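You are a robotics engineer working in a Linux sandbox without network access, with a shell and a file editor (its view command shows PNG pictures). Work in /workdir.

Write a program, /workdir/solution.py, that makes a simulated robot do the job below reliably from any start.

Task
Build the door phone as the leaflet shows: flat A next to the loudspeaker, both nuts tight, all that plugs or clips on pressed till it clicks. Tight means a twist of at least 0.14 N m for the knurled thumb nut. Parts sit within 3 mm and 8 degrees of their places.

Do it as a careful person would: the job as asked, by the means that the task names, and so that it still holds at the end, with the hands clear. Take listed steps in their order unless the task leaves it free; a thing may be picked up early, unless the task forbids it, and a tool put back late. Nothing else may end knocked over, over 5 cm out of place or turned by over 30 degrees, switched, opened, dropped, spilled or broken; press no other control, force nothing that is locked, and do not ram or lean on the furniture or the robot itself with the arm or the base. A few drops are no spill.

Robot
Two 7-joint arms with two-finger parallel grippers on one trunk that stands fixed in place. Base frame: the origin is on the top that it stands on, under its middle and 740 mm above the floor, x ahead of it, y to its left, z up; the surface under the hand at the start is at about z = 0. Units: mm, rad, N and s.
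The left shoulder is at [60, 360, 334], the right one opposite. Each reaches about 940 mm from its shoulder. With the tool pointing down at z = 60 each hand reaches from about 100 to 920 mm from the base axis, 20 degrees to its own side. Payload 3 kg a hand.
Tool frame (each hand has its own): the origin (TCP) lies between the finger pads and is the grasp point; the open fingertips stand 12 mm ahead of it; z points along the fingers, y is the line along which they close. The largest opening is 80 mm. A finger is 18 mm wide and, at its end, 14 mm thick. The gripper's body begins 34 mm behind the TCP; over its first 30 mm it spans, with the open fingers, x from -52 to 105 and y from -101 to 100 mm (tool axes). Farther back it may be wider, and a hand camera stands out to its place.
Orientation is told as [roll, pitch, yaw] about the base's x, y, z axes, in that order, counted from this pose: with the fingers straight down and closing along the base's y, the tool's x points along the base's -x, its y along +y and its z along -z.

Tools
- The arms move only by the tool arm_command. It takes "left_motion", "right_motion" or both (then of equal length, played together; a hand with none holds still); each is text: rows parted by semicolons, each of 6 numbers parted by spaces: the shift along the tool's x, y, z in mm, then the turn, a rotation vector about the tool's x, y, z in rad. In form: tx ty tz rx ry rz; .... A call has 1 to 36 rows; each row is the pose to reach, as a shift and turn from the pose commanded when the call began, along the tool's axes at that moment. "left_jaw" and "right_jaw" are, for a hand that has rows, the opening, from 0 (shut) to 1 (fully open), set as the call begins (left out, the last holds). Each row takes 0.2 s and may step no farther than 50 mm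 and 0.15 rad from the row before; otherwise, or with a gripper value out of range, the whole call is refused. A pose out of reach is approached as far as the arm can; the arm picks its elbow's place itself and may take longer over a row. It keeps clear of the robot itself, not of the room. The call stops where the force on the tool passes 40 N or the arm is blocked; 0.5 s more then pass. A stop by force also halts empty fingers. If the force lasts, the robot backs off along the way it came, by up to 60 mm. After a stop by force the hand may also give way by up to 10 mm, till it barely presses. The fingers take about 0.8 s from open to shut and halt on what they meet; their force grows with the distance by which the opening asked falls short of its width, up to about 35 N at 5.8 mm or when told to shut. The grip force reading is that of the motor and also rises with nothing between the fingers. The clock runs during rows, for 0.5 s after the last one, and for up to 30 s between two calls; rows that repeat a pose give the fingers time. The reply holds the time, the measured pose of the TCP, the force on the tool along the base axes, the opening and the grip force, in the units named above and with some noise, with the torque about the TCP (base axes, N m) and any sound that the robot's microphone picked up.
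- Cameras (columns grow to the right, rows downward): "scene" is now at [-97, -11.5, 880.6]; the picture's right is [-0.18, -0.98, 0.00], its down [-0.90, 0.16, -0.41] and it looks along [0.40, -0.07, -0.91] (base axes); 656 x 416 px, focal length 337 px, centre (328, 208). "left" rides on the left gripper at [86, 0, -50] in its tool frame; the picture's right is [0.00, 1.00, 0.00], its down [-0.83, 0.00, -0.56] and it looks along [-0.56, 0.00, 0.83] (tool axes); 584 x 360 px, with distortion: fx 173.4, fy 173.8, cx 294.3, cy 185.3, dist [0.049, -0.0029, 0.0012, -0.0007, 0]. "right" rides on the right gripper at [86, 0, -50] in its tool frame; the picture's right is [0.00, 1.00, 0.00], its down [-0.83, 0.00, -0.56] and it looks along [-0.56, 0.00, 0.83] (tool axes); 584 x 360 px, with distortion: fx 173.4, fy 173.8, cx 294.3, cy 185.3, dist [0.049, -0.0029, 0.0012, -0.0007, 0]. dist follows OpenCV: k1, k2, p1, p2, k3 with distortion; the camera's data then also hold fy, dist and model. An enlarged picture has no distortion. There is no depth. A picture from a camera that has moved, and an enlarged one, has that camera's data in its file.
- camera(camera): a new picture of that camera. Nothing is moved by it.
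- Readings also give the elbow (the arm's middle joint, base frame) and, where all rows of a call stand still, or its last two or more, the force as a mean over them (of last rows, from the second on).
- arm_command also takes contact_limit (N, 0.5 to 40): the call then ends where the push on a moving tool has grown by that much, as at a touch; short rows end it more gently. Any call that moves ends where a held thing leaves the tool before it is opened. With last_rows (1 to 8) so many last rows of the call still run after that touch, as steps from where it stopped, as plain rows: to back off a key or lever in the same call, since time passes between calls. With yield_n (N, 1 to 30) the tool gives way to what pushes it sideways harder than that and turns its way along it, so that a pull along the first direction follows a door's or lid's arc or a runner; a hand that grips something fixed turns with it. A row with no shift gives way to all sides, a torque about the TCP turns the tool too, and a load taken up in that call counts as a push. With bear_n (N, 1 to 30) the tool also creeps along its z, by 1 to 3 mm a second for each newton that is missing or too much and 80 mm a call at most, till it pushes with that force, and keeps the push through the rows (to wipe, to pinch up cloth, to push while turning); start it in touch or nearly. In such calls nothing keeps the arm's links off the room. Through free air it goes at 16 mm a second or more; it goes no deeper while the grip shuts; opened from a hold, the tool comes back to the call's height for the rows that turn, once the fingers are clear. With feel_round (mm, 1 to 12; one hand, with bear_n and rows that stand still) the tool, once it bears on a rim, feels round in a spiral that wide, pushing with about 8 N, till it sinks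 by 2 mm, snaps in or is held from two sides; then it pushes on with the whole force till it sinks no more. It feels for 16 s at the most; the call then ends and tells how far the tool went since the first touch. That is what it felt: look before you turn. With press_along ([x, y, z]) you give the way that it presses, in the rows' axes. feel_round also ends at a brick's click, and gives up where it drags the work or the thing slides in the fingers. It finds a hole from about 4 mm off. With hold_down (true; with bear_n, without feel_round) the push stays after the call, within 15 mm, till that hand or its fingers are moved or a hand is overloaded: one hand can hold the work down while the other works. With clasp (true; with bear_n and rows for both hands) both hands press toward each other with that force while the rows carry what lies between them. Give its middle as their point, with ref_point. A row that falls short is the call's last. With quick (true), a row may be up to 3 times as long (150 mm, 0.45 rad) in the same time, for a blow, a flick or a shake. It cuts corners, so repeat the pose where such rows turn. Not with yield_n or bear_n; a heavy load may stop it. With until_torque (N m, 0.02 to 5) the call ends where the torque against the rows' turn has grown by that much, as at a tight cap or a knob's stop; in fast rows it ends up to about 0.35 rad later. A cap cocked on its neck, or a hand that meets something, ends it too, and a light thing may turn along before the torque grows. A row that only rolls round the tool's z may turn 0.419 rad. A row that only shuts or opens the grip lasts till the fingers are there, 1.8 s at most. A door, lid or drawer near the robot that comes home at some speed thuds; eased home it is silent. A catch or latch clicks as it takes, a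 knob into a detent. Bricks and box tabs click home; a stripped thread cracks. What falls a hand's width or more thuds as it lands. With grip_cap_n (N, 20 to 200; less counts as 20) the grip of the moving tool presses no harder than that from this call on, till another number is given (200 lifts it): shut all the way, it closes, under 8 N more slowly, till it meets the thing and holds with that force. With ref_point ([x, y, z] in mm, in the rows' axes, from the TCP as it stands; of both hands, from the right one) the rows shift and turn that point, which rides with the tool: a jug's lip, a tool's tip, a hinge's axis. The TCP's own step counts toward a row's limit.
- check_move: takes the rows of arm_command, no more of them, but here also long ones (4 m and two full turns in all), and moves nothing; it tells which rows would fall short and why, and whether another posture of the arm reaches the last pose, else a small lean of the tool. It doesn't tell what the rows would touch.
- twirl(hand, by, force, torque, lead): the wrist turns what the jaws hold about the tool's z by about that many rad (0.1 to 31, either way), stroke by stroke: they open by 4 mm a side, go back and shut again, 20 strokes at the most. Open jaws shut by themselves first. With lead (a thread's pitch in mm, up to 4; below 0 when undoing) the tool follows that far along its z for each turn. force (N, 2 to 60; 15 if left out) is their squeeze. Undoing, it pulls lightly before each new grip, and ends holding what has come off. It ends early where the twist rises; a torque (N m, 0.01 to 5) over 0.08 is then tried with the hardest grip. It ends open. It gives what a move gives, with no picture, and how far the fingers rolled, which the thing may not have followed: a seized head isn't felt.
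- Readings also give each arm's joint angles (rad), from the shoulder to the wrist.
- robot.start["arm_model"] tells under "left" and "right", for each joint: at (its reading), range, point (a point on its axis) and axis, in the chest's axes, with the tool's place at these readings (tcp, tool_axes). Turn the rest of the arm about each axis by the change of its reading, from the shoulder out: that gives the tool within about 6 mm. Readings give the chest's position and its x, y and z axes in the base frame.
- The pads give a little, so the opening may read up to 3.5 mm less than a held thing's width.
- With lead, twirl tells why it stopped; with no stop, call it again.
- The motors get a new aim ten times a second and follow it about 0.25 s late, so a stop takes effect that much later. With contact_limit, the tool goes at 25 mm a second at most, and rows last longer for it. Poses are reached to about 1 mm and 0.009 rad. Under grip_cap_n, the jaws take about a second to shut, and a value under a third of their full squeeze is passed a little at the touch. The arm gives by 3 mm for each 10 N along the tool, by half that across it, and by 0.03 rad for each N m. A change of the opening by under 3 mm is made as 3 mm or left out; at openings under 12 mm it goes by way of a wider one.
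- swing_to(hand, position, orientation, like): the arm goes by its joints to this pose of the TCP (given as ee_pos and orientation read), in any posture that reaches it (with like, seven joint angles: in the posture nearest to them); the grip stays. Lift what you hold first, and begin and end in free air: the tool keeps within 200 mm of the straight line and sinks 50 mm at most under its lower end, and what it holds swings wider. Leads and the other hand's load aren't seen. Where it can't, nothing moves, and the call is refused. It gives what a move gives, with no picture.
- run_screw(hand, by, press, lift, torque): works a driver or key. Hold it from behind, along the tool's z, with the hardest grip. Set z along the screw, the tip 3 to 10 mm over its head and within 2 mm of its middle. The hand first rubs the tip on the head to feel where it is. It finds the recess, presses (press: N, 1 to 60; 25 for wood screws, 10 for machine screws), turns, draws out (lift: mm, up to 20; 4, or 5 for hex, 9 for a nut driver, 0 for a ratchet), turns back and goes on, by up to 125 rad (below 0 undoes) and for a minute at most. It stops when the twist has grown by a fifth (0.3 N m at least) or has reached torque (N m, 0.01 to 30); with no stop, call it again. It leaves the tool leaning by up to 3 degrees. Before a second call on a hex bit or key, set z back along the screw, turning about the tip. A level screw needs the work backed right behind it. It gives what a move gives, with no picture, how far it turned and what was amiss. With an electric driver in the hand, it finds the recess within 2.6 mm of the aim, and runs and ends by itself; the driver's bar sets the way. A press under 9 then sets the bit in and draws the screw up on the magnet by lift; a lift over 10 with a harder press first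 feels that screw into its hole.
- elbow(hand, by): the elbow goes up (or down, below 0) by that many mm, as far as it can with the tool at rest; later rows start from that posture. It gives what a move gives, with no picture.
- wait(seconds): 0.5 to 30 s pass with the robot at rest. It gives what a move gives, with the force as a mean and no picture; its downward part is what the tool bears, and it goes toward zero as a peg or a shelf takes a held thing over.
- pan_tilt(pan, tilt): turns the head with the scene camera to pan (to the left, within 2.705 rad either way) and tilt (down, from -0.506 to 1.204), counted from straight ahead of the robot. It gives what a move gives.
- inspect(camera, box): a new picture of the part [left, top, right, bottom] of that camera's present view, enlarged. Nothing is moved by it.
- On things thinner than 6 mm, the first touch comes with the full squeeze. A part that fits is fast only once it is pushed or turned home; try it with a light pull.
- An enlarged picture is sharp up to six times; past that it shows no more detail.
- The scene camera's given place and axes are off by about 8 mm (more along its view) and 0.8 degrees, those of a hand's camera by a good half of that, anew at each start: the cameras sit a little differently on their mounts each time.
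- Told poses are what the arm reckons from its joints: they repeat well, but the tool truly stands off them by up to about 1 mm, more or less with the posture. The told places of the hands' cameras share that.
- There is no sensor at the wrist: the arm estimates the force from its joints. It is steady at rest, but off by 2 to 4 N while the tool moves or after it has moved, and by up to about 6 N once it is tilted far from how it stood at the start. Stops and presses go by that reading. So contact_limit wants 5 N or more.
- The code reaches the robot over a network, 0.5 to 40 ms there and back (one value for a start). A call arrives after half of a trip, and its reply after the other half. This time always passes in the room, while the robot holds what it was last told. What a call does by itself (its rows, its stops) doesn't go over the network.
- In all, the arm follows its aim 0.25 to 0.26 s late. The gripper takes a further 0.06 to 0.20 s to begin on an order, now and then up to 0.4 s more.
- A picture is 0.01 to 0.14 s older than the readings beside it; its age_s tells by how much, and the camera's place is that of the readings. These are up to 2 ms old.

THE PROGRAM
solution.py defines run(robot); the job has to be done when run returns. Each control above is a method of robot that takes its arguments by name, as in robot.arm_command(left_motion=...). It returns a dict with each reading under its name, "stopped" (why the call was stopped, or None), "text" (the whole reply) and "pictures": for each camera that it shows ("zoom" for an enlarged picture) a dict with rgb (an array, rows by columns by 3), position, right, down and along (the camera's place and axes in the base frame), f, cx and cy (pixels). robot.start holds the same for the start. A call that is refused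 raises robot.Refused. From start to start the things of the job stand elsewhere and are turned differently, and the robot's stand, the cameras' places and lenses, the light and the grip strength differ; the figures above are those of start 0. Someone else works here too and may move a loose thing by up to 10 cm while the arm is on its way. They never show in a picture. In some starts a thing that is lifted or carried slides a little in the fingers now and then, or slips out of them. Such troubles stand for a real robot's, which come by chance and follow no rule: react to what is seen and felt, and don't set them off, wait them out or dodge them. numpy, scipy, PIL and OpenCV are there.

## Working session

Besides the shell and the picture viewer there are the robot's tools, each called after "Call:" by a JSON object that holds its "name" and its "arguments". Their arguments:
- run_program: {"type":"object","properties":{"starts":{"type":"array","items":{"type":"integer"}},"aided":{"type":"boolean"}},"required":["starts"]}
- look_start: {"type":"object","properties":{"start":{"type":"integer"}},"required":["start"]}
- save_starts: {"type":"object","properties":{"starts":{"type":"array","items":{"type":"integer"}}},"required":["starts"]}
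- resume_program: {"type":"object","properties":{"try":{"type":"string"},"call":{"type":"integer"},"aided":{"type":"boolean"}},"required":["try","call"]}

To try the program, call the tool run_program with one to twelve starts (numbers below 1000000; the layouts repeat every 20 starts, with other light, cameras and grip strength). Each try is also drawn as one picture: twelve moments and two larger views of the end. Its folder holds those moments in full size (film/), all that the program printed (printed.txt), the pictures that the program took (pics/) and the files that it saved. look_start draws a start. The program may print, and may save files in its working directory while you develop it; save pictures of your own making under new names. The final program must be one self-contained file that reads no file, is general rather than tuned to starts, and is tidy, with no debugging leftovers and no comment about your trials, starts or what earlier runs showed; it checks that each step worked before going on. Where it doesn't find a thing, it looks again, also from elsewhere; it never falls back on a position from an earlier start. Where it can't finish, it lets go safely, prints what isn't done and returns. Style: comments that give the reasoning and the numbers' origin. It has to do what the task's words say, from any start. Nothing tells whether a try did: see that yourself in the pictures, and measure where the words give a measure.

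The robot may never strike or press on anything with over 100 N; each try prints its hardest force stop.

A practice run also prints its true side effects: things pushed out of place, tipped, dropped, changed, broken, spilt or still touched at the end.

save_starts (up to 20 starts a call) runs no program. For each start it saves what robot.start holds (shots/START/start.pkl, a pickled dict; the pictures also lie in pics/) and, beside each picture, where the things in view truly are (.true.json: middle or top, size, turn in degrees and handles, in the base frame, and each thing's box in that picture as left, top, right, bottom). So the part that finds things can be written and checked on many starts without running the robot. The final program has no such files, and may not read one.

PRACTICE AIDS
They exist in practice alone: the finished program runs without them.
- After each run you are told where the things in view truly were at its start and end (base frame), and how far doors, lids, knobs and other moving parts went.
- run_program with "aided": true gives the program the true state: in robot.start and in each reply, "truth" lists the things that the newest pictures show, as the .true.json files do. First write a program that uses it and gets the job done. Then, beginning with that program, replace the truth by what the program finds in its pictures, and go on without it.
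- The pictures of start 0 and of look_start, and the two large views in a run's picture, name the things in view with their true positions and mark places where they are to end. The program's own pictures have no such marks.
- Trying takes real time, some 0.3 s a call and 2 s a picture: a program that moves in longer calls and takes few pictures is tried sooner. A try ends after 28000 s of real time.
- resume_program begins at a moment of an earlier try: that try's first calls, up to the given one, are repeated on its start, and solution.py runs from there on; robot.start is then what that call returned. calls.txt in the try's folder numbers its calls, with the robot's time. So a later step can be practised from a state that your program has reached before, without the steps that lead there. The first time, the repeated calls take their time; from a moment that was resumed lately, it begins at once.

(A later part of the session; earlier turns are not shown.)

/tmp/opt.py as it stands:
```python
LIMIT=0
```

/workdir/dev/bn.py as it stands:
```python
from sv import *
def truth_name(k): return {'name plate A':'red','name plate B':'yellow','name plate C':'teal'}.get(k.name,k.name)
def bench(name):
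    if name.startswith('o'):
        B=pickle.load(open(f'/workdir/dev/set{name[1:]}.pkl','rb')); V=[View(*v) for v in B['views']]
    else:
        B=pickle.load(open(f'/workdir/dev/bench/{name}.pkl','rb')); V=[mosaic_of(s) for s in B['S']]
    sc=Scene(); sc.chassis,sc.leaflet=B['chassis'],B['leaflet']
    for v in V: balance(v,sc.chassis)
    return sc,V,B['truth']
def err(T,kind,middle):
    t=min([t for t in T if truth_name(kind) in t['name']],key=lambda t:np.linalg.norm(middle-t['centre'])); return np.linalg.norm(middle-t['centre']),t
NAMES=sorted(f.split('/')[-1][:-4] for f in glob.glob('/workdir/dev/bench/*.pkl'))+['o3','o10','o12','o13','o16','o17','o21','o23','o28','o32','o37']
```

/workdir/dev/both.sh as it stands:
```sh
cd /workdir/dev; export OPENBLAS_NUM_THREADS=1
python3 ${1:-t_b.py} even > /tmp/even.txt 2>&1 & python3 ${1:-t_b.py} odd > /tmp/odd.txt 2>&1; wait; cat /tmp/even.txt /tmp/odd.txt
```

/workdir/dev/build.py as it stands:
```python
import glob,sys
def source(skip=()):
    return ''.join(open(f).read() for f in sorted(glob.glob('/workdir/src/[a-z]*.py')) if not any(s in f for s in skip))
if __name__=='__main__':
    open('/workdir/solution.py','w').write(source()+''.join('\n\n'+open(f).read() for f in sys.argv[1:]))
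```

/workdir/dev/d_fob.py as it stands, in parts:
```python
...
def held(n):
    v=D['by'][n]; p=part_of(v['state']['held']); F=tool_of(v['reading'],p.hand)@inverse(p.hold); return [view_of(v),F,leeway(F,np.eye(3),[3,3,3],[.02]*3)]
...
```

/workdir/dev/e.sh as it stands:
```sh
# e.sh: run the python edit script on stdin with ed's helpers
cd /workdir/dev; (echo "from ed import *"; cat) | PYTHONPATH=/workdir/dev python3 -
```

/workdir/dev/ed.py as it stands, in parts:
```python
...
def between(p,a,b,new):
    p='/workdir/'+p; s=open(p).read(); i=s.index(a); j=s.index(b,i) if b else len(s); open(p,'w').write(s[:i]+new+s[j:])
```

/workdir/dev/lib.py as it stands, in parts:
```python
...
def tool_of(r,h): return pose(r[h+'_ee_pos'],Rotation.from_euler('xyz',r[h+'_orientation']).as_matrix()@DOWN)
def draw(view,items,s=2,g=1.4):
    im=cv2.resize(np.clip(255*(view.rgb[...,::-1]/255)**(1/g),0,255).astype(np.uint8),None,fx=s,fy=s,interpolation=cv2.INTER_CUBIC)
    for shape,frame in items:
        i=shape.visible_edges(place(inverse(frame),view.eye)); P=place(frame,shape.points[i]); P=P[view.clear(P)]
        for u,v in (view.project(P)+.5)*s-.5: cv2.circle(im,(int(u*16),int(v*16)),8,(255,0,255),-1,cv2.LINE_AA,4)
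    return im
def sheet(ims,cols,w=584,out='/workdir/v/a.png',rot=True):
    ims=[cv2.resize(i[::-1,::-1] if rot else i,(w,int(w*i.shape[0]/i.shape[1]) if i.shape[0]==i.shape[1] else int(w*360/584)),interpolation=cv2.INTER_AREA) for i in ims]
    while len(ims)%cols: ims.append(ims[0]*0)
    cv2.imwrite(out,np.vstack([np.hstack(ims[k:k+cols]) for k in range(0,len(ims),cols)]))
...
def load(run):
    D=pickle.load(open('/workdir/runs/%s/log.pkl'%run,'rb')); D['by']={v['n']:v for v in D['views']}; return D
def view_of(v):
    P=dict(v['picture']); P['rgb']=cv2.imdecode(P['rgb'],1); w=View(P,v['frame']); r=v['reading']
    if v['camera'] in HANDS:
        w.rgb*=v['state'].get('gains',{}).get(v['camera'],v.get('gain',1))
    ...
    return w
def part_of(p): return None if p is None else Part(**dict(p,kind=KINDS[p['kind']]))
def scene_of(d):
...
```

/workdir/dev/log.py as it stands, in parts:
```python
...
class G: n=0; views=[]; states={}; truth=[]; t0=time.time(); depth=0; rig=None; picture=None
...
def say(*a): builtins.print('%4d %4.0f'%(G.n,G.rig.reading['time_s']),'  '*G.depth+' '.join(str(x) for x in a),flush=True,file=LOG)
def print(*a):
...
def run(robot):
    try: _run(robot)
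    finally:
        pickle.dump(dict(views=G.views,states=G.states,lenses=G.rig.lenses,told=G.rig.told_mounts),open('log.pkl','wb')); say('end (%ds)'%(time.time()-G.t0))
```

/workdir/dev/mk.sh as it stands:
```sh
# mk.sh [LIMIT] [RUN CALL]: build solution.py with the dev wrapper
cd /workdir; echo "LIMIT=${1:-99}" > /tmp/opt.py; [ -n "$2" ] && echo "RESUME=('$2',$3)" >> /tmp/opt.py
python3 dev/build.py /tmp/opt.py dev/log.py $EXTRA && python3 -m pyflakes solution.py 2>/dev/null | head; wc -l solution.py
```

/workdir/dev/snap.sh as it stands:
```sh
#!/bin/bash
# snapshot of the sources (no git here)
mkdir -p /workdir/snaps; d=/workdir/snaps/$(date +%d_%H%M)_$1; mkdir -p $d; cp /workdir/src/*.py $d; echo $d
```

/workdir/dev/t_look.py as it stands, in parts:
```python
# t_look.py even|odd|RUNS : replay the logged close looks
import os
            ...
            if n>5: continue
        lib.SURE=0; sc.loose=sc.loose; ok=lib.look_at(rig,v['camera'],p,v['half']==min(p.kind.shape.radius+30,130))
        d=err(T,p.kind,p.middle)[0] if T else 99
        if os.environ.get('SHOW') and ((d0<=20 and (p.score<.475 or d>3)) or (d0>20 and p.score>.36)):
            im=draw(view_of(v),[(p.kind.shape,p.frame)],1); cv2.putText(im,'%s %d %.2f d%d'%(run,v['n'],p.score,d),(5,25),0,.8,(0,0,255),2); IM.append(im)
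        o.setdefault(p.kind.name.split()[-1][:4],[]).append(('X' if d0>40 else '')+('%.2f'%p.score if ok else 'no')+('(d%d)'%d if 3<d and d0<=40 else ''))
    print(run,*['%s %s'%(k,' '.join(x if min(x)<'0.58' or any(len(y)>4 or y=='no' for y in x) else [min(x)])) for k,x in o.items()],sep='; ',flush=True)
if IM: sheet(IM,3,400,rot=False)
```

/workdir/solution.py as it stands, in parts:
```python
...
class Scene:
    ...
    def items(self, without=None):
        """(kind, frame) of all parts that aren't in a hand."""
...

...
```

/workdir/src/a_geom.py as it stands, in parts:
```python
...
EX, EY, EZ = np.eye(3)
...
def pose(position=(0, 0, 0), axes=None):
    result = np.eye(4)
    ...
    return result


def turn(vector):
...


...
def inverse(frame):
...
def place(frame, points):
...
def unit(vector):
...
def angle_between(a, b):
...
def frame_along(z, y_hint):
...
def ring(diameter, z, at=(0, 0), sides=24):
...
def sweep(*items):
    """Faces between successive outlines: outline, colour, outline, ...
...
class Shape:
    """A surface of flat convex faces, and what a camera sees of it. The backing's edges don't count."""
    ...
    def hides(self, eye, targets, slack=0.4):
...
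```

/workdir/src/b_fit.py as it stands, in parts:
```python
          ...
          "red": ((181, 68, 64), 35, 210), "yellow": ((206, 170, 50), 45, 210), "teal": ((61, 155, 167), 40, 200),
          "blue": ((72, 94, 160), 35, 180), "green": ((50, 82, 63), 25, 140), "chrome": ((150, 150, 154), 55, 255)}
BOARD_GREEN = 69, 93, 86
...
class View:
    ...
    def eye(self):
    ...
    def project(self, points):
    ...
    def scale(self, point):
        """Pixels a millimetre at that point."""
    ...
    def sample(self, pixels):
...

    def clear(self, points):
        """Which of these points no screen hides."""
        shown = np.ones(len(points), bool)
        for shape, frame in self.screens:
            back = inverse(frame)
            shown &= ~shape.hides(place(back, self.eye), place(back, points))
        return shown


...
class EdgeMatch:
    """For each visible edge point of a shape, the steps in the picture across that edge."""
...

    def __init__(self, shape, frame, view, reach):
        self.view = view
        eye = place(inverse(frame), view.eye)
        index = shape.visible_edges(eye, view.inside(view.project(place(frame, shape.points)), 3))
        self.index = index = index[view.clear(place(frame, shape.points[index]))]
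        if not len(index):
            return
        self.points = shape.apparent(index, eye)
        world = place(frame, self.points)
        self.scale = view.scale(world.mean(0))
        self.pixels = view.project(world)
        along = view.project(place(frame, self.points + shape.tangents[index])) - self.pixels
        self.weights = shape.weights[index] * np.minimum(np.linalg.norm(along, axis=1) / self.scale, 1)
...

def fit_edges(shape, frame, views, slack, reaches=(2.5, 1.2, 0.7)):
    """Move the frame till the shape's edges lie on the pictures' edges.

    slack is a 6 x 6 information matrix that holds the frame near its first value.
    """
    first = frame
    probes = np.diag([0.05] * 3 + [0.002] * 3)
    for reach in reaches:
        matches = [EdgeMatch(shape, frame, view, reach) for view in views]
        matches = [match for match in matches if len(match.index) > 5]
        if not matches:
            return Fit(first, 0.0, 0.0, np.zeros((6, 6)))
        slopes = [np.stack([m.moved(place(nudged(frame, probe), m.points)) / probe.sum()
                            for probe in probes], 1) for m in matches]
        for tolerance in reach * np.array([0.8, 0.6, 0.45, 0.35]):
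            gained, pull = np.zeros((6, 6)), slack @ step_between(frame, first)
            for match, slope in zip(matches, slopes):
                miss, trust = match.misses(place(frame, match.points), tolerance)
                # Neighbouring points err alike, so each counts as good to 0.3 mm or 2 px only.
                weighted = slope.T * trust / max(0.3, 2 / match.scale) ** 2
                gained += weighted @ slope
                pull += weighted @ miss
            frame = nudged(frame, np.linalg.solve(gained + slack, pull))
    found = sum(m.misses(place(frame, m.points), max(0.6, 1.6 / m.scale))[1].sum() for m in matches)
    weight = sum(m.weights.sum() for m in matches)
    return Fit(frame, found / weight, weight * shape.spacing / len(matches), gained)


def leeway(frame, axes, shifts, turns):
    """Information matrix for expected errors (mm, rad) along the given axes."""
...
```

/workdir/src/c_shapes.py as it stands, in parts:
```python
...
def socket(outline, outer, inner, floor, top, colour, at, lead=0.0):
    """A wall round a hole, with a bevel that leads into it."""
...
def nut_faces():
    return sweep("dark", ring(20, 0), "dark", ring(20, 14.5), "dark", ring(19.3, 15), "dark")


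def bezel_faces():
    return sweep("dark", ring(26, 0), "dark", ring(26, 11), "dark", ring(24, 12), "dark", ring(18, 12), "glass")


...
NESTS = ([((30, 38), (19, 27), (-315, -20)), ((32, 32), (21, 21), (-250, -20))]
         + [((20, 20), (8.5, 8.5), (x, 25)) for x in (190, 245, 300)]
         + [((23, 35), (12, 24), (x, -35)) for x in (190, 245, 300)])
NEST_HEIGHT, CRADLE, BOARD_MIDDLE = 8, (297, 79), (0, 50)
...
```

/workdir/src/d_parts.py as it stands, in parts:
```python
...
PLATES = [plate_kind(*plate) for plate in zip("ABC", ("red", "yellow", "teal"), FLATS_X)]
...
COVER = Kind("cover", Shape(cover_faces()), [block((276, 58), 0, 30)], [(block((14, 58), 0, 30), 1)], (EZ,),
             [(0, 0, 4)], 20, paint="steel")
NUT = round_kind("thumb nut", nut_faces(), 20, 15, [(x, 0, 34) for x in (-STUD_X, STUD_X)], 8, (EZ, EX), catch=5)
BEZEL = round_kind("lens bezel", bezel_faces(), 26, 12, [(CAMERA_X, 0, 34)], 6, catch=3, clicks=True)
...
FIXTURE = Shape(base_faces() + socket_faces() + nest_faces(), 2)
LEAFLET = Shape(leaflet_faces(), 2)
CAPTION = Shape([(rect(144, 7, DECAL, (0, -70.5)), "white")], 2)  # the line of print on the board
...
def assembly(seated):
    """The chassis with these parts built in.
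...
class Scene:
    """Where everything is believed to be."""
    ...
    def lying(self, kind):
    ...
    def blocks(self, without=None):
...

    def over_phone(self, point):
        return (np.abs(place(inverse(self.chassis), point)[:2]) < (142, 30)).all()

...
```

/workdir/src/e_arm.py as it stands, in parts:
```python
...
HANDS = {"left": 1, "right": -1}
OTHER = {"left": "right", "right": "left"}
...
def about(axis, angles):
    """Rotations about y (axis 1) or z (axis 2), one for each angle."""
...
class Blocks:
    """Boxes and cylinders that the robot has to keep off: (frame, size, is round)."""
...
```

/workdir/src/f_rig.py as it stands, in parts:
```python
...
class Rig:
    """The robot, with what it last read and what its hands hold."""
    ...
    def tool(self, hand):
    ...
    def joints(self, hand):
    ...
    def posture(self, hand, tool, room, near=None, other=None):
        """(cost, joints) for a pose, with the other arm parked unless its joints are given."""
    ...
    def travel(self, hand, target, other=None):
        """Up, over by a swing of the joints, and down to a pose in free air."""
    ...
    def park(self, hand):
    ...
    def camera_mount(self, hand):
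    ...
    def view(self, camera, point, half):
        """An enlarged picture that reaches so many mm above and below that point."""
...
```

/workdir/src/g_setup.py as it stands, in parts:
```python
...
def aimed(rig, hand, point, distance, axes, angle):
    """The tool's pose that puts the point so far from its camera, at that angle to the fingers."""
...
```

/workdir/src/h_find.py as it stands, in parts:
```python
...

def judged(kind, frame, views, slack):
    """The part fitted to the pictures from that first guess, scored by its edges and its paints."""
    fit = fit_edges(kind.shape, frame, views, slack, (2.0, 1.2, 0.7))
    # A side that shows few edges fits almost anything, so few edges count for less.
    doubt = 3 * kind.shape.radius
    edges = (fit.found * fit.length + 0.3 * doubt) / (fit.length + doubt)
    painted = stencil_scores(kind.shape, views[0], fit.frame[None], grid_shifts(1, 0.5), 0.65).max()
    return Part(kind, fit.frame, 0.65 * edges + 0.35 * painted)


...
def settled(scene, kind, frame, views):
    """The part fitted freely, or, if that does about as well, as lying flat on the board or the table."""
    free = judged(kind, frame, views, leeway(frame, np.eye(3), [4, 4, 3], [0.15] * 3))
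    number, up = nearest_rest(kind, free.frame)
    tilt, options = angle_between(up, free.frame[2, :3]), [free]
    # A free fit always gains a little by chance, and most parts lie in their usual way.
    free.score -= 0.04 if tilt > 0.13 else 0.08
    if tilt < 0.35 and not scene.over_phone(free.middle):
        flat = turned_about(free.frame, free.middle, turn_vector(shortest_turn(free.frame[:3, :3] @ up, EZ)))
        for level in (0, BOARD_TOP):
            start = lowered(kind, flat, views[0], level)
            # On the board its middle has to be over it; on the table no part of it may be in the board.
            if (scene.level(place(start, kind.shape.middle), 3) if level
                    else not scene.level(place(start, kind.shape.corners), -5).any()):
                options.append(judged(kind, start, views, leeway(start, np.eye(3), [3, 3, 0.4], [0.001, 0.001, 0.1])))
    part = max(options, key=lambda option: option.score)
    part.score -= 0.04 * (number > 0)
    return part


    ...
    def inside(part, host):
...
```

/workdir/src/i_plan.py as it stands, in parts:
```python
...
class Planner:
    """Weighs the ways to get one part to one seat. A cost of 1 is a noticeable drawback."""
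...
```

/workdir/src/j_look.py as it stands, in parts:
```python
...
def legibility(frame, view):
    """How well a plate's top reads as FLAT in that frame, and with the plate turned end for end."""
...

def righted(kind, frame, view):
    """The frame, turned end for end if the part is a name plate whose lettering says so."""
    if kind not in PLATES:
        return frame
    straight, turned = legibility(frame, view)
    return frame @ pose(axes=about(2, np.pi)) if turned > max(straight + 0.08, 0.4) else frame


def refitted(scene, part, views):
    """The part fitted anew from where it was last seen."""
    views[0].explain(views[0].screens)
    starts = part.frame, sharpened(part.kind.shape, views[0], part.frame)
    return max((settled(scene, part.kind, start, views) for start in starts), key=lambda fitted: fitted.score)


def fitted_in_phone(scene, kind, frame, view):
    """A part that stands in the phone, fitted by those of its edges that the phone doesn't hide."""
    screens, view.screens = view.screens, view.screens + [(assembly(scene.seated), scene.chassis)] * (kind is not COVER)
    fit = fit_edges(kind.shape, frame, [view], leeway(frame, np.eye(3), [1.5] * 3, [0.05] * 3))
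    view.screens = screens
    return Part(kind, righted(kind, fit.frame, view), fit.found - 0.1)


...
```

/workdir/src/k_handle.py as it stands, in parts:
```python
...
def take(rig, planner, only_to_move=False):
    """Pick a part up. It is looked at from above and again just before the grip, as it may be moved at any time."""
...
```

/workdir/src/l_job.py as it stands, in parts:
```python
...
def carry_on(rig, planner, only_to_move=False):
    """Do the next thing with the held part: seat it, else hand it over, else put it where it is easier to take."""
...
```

```bash
cd /workdir/dev; export OPENBLAS_NUM_THREADS=1; python3 - <<'EOF'
s=open('t_look.py').read()
s=s.replace("        o.setdefault(","""        tl=abs(np.degrees(np.arccos(np.clip(p.frame[2,2],-1,1)))-err(T,p.kind,p.middle)[1]['tilt']) if T else 0
        o.setdefault(""").replace("+('(d%d)'%d if 3<d and d0<=40 else ''))","+('(d%d)'%d if 3<d and d0<=40 else '')+('(t%d)'%tl if tl>3 and d<10 else ''))").replace("lib.SURE=0","lib.LIKELY=0")
s=s.replace("' '.join(x if min(x)<'0.58' or any(len(y)>4 or y=='no' for y in x) else [min(x)])) for k,x in o.items()]","' '.join(x)) for k,x in o.items() if any('(t' in y for y in x)]")
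open('t_look.py','w').write(s)
EOF
bash both.sh t_look.py; cd ..; python3 -m pyflakes solution.py 2>/dev/null | head -3; bash dev/mk.sh 99; bash dev/snap.sh 03_finder
```

```text
029_start0
029_start5
032_start0
032_start2; C 0.77 0.66(t3)
034_start43
034_start49; C 0.63(t5) 0.62(t11) 0.57(t18) 0.57(d3)(t24)
034_start7; C 0.61(t4) 0.54
029_start1
029_start8; beze 0.65(t179) 0.69
032_start1
032_start8
034_start46
034_start50; A 0.64(t4) 0.61(t4)
2707 solution.py
/workdir/snaps/02_0516_03_finder
```

```bash
cd /workdir/dev; export OPENBLAS_NUM_THREADS=1; sed -i "s/((d0<=20 and (p.score<.475 or d>3)) or (d0>20 and p.score>.36))/(T and d<10 and abs(np.degrees(np.arccos(np.clip(p.frame[2,2],-1,1)))-err(T,p.kind,p.middle)[1]['tilt'])>3.5)/" t_look.py; SHOW=1 python3 t_look.py 034_start49 029_start8 034_start7 034_start50; cd ..; grep -n "plate C" -A7 runs/034_start49/log.txt | grep -E "look|grip|hold" | head -12; grep -n "bezel" -A5 runs/029_start8/printed.txt | grep -E "look|grip|hold" | head
```

```text
034_start49; C 0.63(t5) 0.62(t11) 0.57(t18) 0.57(d3)(t24)
029_start8; beze 0.65(t179) 0.69
034_start7; C 0.61(t4) 0.54
034_start50; A 0.64(t4) 0.61(t4)
89- 271  429 look l True True 0.63 [ 305.8 -109.6   21.6] moved 1.0 err[ 0.8  0.4 -1.4] tilt 0/0 yaw -89/-90
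90- 273  431 look l False True 0.63 [ 305.9 -109.4   23. ] moved 1.4 err[ 0.9  0.6 -0. ] tilt 10/0 yaw -90/-90
91- 276  434 look l False True 0.58 [ 306.2 -108.    22.2] moved 1.7 err[ 1.2  2.  -0.8] tilt 18/0 yaw -90/-90
92- 279  436 look l False True 0.57 [ 306.  -107.4   22.2] moved 0.6 err[ 1.   2.6 -0.8] tilt 24/0 yaw -89/-90
93- 282  442 gripped l w25.3/26 open +12.0 lean 24/0 [ 0.    0.   25.75]
94- 285  444 hold 0.75 change [ 7.09  0.37  0.87 -0.01 -0.49 -0.  ] err[ 1.3  0.9 -1.7] tilt 3/0 yaw -90/-90
96- 289  447 hold 0.88 change [ 1.58  0.07  0.86  0.    0.03 -0.  ] err[ 0.2 -0.6 -0.2] tilt 2/4 yaw -89/-90
98- 294  451 hold 0.85 change [ 0.3  -0.17  0.04 -0.    0.   -0.  ] err[ 0.4 -0.4 -0.6] tilt 0/2 yaw -90/-90
228- 572 1073 look r True True 0.65 [ 383.  -490.6    6.1] moved 0.6 err[ 0.  -0.6  0.1] tilt 0/0
229- 575 1076 look r False True 0.70 [ 382.2 -490.     6.7] moved 1.2 err[-0.8  0.   0.7] tilt 0/0
230- 578 1081 gripped r w25.2/26 open +12.0 lean 0/0 [-0.    0.   15.75]
231- 581 1083 hold 0.72 change [-0.04  0.24 -0.3  -0.    0.    0.  ] err[-0.5 -0.1  0.6] tilt 0/0
233- 585 1087 hold 0.61 change [-1.02 -0.51 -0.09 -0.    0.    0.  ] err[ 0.8 -1.4 -0.5] tilt 0/1
235- 589 1091 hold 0.61 change [ 0.05 -0.03  0.13 -0.    0.    0.  ] err[ 0.2 -1.1  0.1] tilt 0/0
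```

View /workdir/v/a.png

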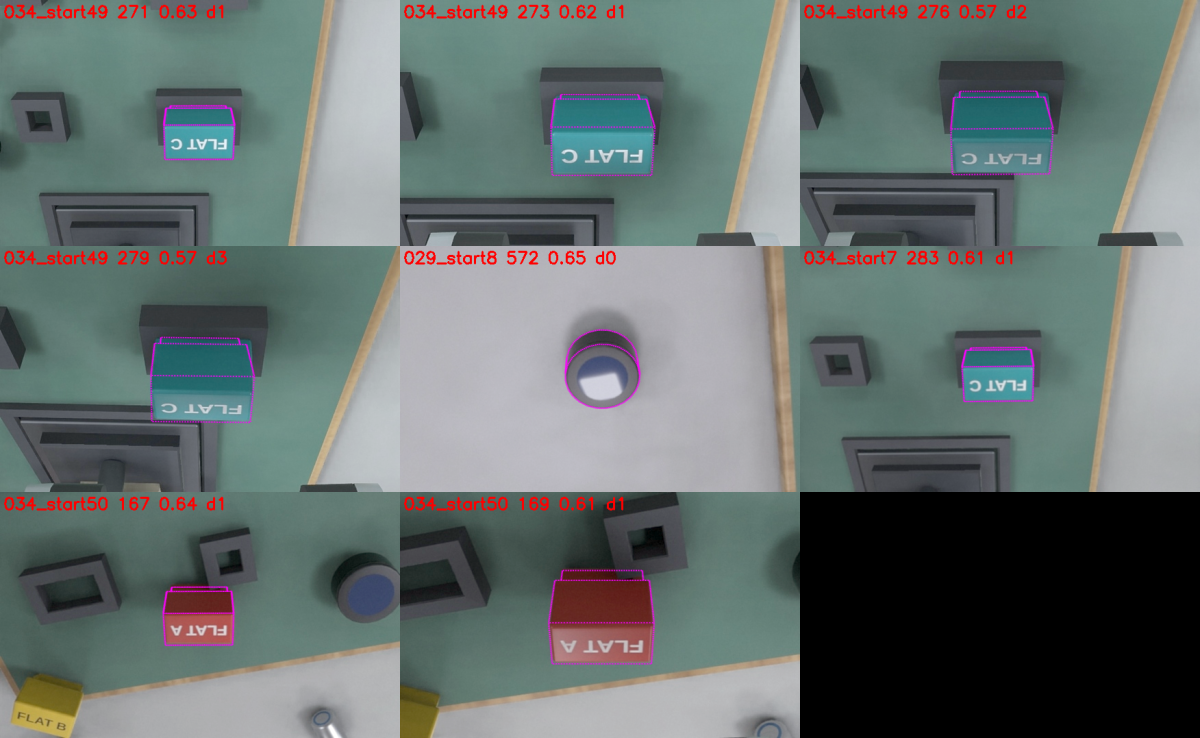

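```bash
cd /workdir
grep -h -B6 -A8 "slipped" runs/03[24]_*/log.txt runs/0{28,29,30,31,32}_*/printed.txt 2>/dev/null | cut -c1-190 | head -50; grep -n "== take" runs/032_start0/{log,printed}.txt 2>/dev/null| tail -6
cat > dev/x_under.py <<'EOF'
def run(robot):
    rig=Rig(robot,Scene()); scene=rig.scene
    try:
        for kind in (NUT,BEZEL):
            pl=Planner(rig,scene.lying(kind)[-1],kind.seats[0]); take(rig,pl); h=rig.held.hand; o=OTHER[h]; room=Blocks(scene.blocks())
            opts=[pose([420,60*HANDS[h],330],frame_along(unit(np.array([0,-HANDS[h],-.25])),EX)@turn(EZ*k*np.pi/4)) for k in range(8)]
            t=min(opts,key=lambda t:rig.posture(h,t,room)[0]); rig.travel(h,t); m=place(rig.tool(h)@inverse(rig.held.hold),[0,0,0])
            opts=[aimed(rig,o,m,190,frame_along(unit(np.array([0,-HANDS[o],-z])),EX)@turn(EZ*k*np.pi/4),.5) for k in range(8) for z in (.2,.5)]
            t=min(opts,key=lambda t:rig.posture(o,t,room,None,rig.joints(h))[0]+4*angle_between(place(t,rig.camera_mount(o)[:3,3])-m,rig.tool(h)[:3,2]))
            rig.travel(o,t,rig.joints(h)); rig.view(o,m,25); rig.park(o)
            carry_on(rig,pl,True)
    finally: pickle.dump(dict(views=G.views,states=G.states,lenses=G.rig.lenses,told=G.rig.told_mounts),open('log.pkl','wb'))
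EOF
```

```text
 530  737 chassis [340.07  81.83   8.53] change [-0.09 -0.59 -0.66] 0.96/739
 530  737 SITS True 0.82 [-0.01  0.1   0.02] err[ 0.1 -0.2 -0.4] tilt 0/0 yaw -90/-90
 530  737 == take thumb nut (1181s)
 534  746 look r True True 0.75 [ 405.2 -159.3   16.6] moved 1.6 err[ 0.2  0.7 -0.4] tilt 0/0
 536  750 look r False True 0.73 [ 405.4 -159.2   16.8] moved 0.3 err[ 0.4  0.8 -0.2] tilt 0/0
 539  756 gripped r w18.6/20 open +12.0 lean 0/0 [-0.    0.   15.75]
thumb nut: the thumb nut slipped out of the fingers
 540  757 == take thumb nut (1202s)
 541  760 > arm_c r [ 405.  -159.2   42.9] F [0.6 1.3 0. ] stopped in row 1 (right hand): the held thing left the tool; the commanded pose is now the measured one
 544  762 look r True True 0.75 [440.2 -92.2  16.7] moved 0.5 err[ 0.2  0.8 -0.3] tilt 0/0
 546  766 look r False True 0.76 [440.1 -92.5  16.6] moved 0.3 err[ 0.1  0.5 -0.4] tilt 0/0
 549  771 gripped r w18.6/20 open +12.0 lean 0/0 [-0.    0.   15.75]
 552  773 hold 0.98 change [ 0.23 -0.48  0.07  0.   -0.    0.  ] err[-0.3 -0.   0.6] tilt 0/1
 552  773 == seat_part thumb nut (1224s)
 556  776 hold 0.88 change [ 0.05  0.08 -0.24  0.    0.   -0.  ] err[-0.4  0.6  0.3] tilt 0/1
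--
 517  861 look r True True 0.69 [340.9 202.5  50.9] moved 5.6 err[-0.1  0.5  0.9] tilt 0/0
 520  867 look r False True 0.66 [340.7 202.4  51. ] moved 0.3 err[-0.3  0.4  1. ] tilt 1/0
 523  873 gripped r w19.4/20 open +12.0 lean 1/0 [-0.    0.   15.75]
 526  875 hold 0.90 change [ 1.61  0.12 -0.54  0.01 -0.19  0.  ] err[ 0.1 -0.6  0.2] tilt 12/13
 526  875 == set_down  (1197s)
 528  879 > swing r [405.2 124.2 110.5] F [-2.2  0.9  0.8] stopped (right hand): the held thing left the tool; the commanded pose is now the measured one
thumb nut: the thumb nut slipped out of the fingers
 528  879 == take thumb nut (1209s)
 533  885 look r True True 0.62 [414.3  -3.   16.7] moved 0.3 err[ 0.3  1.  -0.3] tilt 0/0
 536  890 look r False True 0.64 [414.5  -3.4  16.5] moved 0.5 err[ 0.5  0.6 -0.5] tilt 0/0
 538  892 > arm_c r [415.3  -2.8  60.2] F [-0.9  1.4  2.3] stopped in row 4 (right hand): TOUCH, as far along as the tool got
thumb nut: the right hand didn't get hold of the thumb nut
 540  894 == take thumb nut (1229s)
 544  900 look r True True 0.63 [414.7  -3.5  16.6] moved 0.2 err[ 0.7  0.5 -0.4] tilt 0/0
 546  904 look r False True 0.61 [414.6  -3.5  16.4] moved 0.2 err[ 0.6  0.5 -0.6] tilt 0/0
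runs/032_start0/printed.txt:149: 381  566 == take bell push (785s)
runs/032_start0/printed.txt:170: 427  632 == take cover (870s)
runs/032_start0/printed.txt:184: 454  667 == take thumb nut (920s)
runs/032_start0/printed.txt:203: 493  873 == take thumb nut (1311s)
runs/032_start0/printed.txt:222: 532 1081 == take lens bezel (1669s)
runs/032_start0/printed.txt:238: 566 1126 == take rain hood (1732s)
```

```bash
cd /workdir; EXTRA=dev/x_under.py bash dev/mk.sh 99 032_start0 381
```

```text
2722 solution.py
```

Call:
{"name": "resume_program", "arguments": {"try": "runs/032_start0", "call": 381, "aided": true}}

```text
start 0: the program ran to its end; ended at 672 s after 49 calls; force stops 0; side effects: none; picture: runs/036_start0/film.png
truly, at the start (base frame, mm): round loudspeaker middle [256.0, 124.0, 17.0], turned 19.0 degrees; red name plate middle [303.0, -411.0, 22.0], turned -109.0 degrees; teal name plate middle [369.0, -93.0, 22.0], turned -175.0 degrees; door phone cover middle [425.0, -70.0, 24.0], turned -90.0 degrees; camera module middle [164.0, 95.0, 15.0], turned 136.0 degrees; fob reader middle [159.0, 175.0, 10.0], turned 102.0 degrees; steel bell push middle [352.0, -262.0, 16.0], turned 127.0 degrees; steel bell push middle [391.0, -353.0, 16.0], turned -91.0 degrees; knurled thumb nut middle [366.0, -192.0, 17.0], turned 179.0 degrees; knurled thumb nut middle [380.0, -313.0, 17.0], turned -34.0 degrees; lens bezel middle [304.0, -495.0, 6.0], turned 120.0 degrees; rain hood middle [383.0, 243.0, 35.0], turned -55.0 degrees; door phone leaflet middle [583.0, -70.0, 133.0], turned -90.0 degrees; green job board middle [340.0, -70.0, 9.0], turned -90.0 degrees; door phone chassis middle [290.0, -70.0, 30.0], turned -90.0 degrees
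truly, at the end (base frame, mm): round loudspeaker middle [290.0, -23.0, 27.0], turned -132.0 degrees; red name plate middle [300.0, -63.0, 33.0], turned -90.0 degrees; yellow name plate middle [300.0, -95.0, 33.0], turned -89.0 degrees; teal name plate middle [300.0, -127.0, 33.0], turned -89.0 degrees; door phone cover middle [425.0, -70.0, 24.0], turned -90.0 degrees; camera module middle [290.0, 19.0, 35.0], turned -90.0 degrees; fob reader middle [291.0, -163.0, 30.0], turned -90.0 degrees; steel bell push middle [275.0, -95.0, 33.0], turned -16.0 degrees; steel bell push middle [275.0, -127.0, 33.0], turned -46.0 degrees; knurled thumb nut middle [366.0, -192.0, 17.0], turned 179.0 degrees; knurled thumb nut middle [420.0, -281.0, 17.0], turned 41.0 degrees; lens bezel middle [360.0, 138.0, 15.0], turned 61.0 degrees; rain hood middle [383.0, 243.0, 35.0], turned -55.0 degrees; green job board middle [340.0, -70.0, 9.0], turned -90.0 degrees; door phone chassis middle [290.0, -71.0, 30.0], turned -90.0 degrees; door phone leaflet middle [583.0, -70.0, 133.0], turned -90.0 degrees
```

```bash
cd /workdir/dev; python3 - <<'EOF'
from lib import *
D=load('036_start0'); V=[v for v in D['views'] if v['half']==25]
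ims=[]
for v in V:
    w=view_of(v); p=part_of(v['state']['held']); f=tool_of(v['reading'],p.hand)@inverse(p.hold); print(w.scale(f[:3,3]))
    ims.append(draw(w,[],1,1.6))
sheet(ims,2,584,rot=False)
EOF
```

```text
5.545448765401175
5.51896630947524
```

View /workdir/v/a.png

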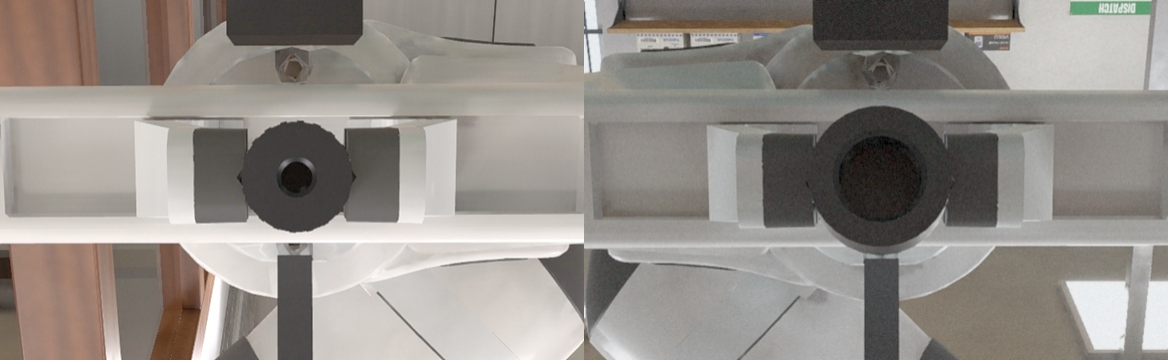

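```bash
cd /workdir; sed -n '/^def sweep/,/^class Shape/p' src/a_geom.py; bash dev/e.sh <<'EOF'
sub('src/b_fit.py',
('''    def clear(self, points):
        """Which of these points no screen hides."""
        shown = np.ones(len(points), bool)
        for shape, frame in self.screens:''','''    def clear(self, points, screens=()):
        """Which of these points neither the view's own screens nor these hide."""
        shown = np.ones(len(points), bool)
        for shape, frame in [*self.screens, *screens]:'''),
('def __init__(self, shape, frame, view, reach):','def __init__(self, shape, frame, view, reach, screens):'),
('index[view.clear(place(frame, shape.points[index]))]','index[view.clear(place(frame, shape.points[index]), screens)]'),
('reaches=(2.5, 1.2, 0.7)):','reaches=(2.5, 1.2, 0.7), screens=()):'),
('EdgeMatch(shape, frame, view, reach) for','EdgeMatch(shape, frame, view, reach, screens) for'),
('''holds the frame near its first value.
''','''holds the frame near its first value.
    screens are (shape, frame) of things that the shape stands in, which hide some of its edges.
'''),
(''', "chrome": ((150, 150, 154), 55, 255)}''',''', "chrome": ((150, 150, 154), 55, 255),
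          "black": ((25, 27, 28), 0, 55)}'''))
sub('src/c_shapes.py',('sweep("dark", ring(20, 0), "dark", ring(20, 14.5)','sweep("black", ring(5.5, 0), "dark", ring(20, 0), "dark", ring(20, 14.5)'),
('''sweep("dark", ring(26, 0), "dark", ring(26, 11), "dark", ring(24, 12), "dark", ring(18, 12), "glass")''',
'''sweep("black", ring(15, 0), "dark", ring(26, 0), "dark", ring(26, 11), "dark", ring(24, 12), "dark",
                 ring(18, 12), "glass")'''))
sub('src/d_parts.py',('8, (EZ, EX), catch=5)','8, (EZ, EX, -EZ),\n                 catch=5)'),
('LEAFLET = Shape(','NEST_SHAPES = {at: Shape(socket(rect, outer, hole, 0, NEST_HEIGHT, "dark", at), 2) for outer, hole, at in NESTS}\nLEAFLET = Shape('),
('''    def over_phone(self, point):''','''    def nests_under(self, point):
        local = place(inverse(self.chassis), point)[:2]
        return [(shape, self.chassis) for at, shape in NEST_SHAPES.items() if np.linalg.norm(local - at) < 8]

    def over_phone(self, point):'''))
sub('src/h_find.py',('def judged(kind, frame, views, slack):','def judged(scene, kind, frame, views, slack):'),
('slack, (2.0, 1.2, 0.7))','slack, (2.0, 1.2, 0.7), scene.nests_under(place(frame, kind.shape.middle)))'),
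('judged(kind, frame, views, leeway','judged(scene, kind, frame, views, leeway'),
('''                options.append(judged(kind, start, views, leeway(start, np.eye(3), [3, 3, 0.4], [0.001, 0.001, 0.1])))''',
'''                slack = leeway(start, np.eye(3), [3, 3, 0.4], [0.001, 0.001, 0.1])
                options.append(judged(scene, kind, start, views, slack))'''))
between('src/j_look.py','def righted(','def refitted','''def bore_shade(frame, view, end):
    """The brightness in the middle of a nut's end, as a share of that round it."""
    x, y = np.meshgrid(*[np.arange(-7, 7.1, 0.25)] * 2)
    level = view.sample(view.project(place(frame, np.stack([x, y, end + 0 * x], -1)))).mean(-1)
    level, radius = cv2.GaussianBlur(level, (0, 0), 3), np.hypot(x, y)
    return (level[radius < 2.5].min() + 5) / (np.percentile(level[(radius > 4.5) & (radius < 7)], 25) + 5)


def righted(kind, frame, view):
    """The frame, turned end for end if a name plate's lettering or a nut's bore says so."""
    if kind in PLATES:
        straight, turned = legibility(frame, view)
        if turned > max(straight + 0.08, 0.4):
            return frame @ pose(axes=about(2, np.pi))
    elif kind is NUT:
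        facing = frame[:3, 2] @ unit(view.eye - place(frame, kind.shape.middle))
        # The top is plain, so the end that is seen has the bore just if it is the foot.
        if abs(facing) > 0.35 and (bore_shade(frame, view, 15 * (facing > 0)) < 0.8) == (facing > 0):
            return frame @ pose(15 * EZ, about(0, np.pi))
    return frame


''')
sub('src/j_look.py',('''    screens, view.screens = view.screens, view.screens + [(assembly(scene.seated), scene.chassis)] * (kind is not COVER)
    fit = fit_edges(kind.shape, frame, [view], leeway(frame, np.eye(3), [1.5] * 3, [0.05] * 3))
    view.screens = screens
''','''    phone = [(assembly(scene.seated), scene.chassis)] * (kind is not COVER)
    fit = fit_edges(kind.shape, frame, [view], leeway(frame, np.eye(3), [1.5] * 3, [0.05] * 3), screens=phone)
'''))
EOF
cd dev; export OPENBLAS_NUM_THREADS=1; bash both.sh t_look.py; cat > t_nut.py <<'EOF'
from lib import *
import lib
runs=sys.argv[1:] or [d.split('/')[-2] for d in sorted(glob.glob('/workdir/runs/029*/log.pkl')+glob.glob('/workdir/runs/03[246]*/log.pkl'))]
for run in runs:
    D=load(run); o=[]
    for v in D['views']:
        sc=scene_of(v['state']); h=part_of(v['state']['held']); F=[p.frame for p in sc.loose if p.kind is NUT and np.linalg.norm(p.middle-v['point'])<12]
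        if h and h.kind is NUT: F.append(tool_of(v['reading'],h.hand)@inverse(h.hold))
        for f in F:
            w=view_of(v)
            if not w.inside(w.project(place(f,NUT.shape.middle)),20): continue
            f=fit_edges(NUT.shape,f,[w],leeway(f,np.eye(3),[1.5]*3,[.05]*3)).frame
            fc=f[:3,2]@unit(w.eye-place(f,NUT.shape.middle)); o.append('%.2f/%.1f'%(bore_shade(f,w,15*(fc>0)),fc))
    if o: print(run,*sorted(o)[:9])
EOF
python3 t_nut.py
```

```text
def sweep(*items):
    """Faces between successive outlines: outline, colour, outline, ...

    The outlines run anticlockwise and follow the surface from below, up the
    outside and in over the top. A colour at either end closes that end.
    Returns a list of (corners, colour).
    """
    faces = []
    for i, colour in enumerate(items):
        if not isinstance(colour, str):
            continue
        if i == 0:
            faces.append((items[1][::-1], colour))
        elif i == len(items) - 1:
            faces.append((items[-2], colour))
        else:
            low, high = items[i - 1], items[i + 1]
            for k in range(len(low)):
                faces.append((np.array([low[k - 1], low[k], high[k], high[k - 1]]), colour))
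    return faces


# Radius of the edges of the moulded bodies, by their paint. Left out, it would put a part 2 mm too far away.
FILLETS = {"green": 1.0, "blue": 1.5, "red": 1.2, "yellow": 1.2, "teal": 1.2}


class Shape:
029_start0
029_start5
032_start0
032_start2
034_start43
034_start49
034_start7
029_start1
029_start8
032_start1
032_start8
034_start46
034_start50; A 0.64(t4) 0.61(t4)
029_start1 0.87/0.6 0.87/0.6 0.90/0.6 0.96/0.9 1.02/0.8 1.02/0.8 1.06/0.7 1.06/0.8 1.08/0.8
029_start5 1.05/0.6 1.05/0.9 1.06/0.6 1.06/0.8 1.07/0.5 1.07/0.6 1.07/0.6 1.07/0.8 1.08/0.6
029_start8 1.00/0.8 1.04/0.6 1.04/0.6 1.04/0.8 1.04/0.9 1.04/0.9 1.05/0.6 1.05/0.6 1.05/0.8
032_start0 0.99/0.9 1.00/0.6 1.01/0.6 1.01/0.6 1.01/0.8 1.02/0.6 1.02/0.8 1.03/0.9 1.04/0.8
032_start1 1.00/0.6 1.01/0.6 1.01/0.6 1.01/0.8 1.03/0.6 1.04/0.6 1.04/0.6 1.05/0.6 1.05/0.9
032_start2 0.99/0.6 0.99/0.8 1.01/0.6 1.01/0.6 1.01/0.8 1.04/0.9 1.05/0.6 1.06/0.6 1.08/0.6
032_start8 0.98/0.9 1.00/0.6 1.01/0.8 1.03/0.6 1.03/0.9 1.04/0.6 1.04/0.8 1.05/0.6 1.05/0.6
034_start43 0.98/0.8 0.99/0.9 1.04/0.6 1.04/0.6 1.04/0.9 1.05/0.6 1.05/0.8 1.07/0.6 1.09/0.6
034_start49 0.88/0.6 0.89/0.6 0.89/0.6 0.92/0.6 0.94/0.6 0.94/0.6 0.95/0.6 0.97/0.6 0.99/0.6
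034_start7 1.00/0.8 1.02/0.8 1.02/0.8 1.02/0.8 1.02/0.9 1.02/0.9 1.03/0.6 1.03/0.9 1.05/0.6
036_start0 0.31/-1.0 1.04/0.9 1.06/0.8 1.14/0.6
```

```bash
cd /workdir; bash dev/e.sh <<'EOF'
sub('src/j_look.py',('''        # The top is plain, so the end that is seen has the bore just if it is the foot.
''','''        # Only the foot has a bore. It reads about 0.3, and the plain top 0.85 and more.
'''),('(facing > 0)) < 0.8)','(facing > 0)) < 0.7)'))
sub('dev/log.py',("say('end (%ds)'%(time.time()-G.t0))","say('end (%ds) cpu %ds %dMB'%(time.time()-G.t0,time.process_time(),__import__('resource').getrusage(0).ru_maxrss//1024))"))
EOF
bash dev/mk.sh 99; bash dev/snap.sh 04; free -m
```

```text
2730 solution.py
/workdir/snaps/02_0532_04
               total        used        free      shared  buff/cache   available
Mem:            3984         335        3369          13         507        3649
Swap:              0           0           0
```

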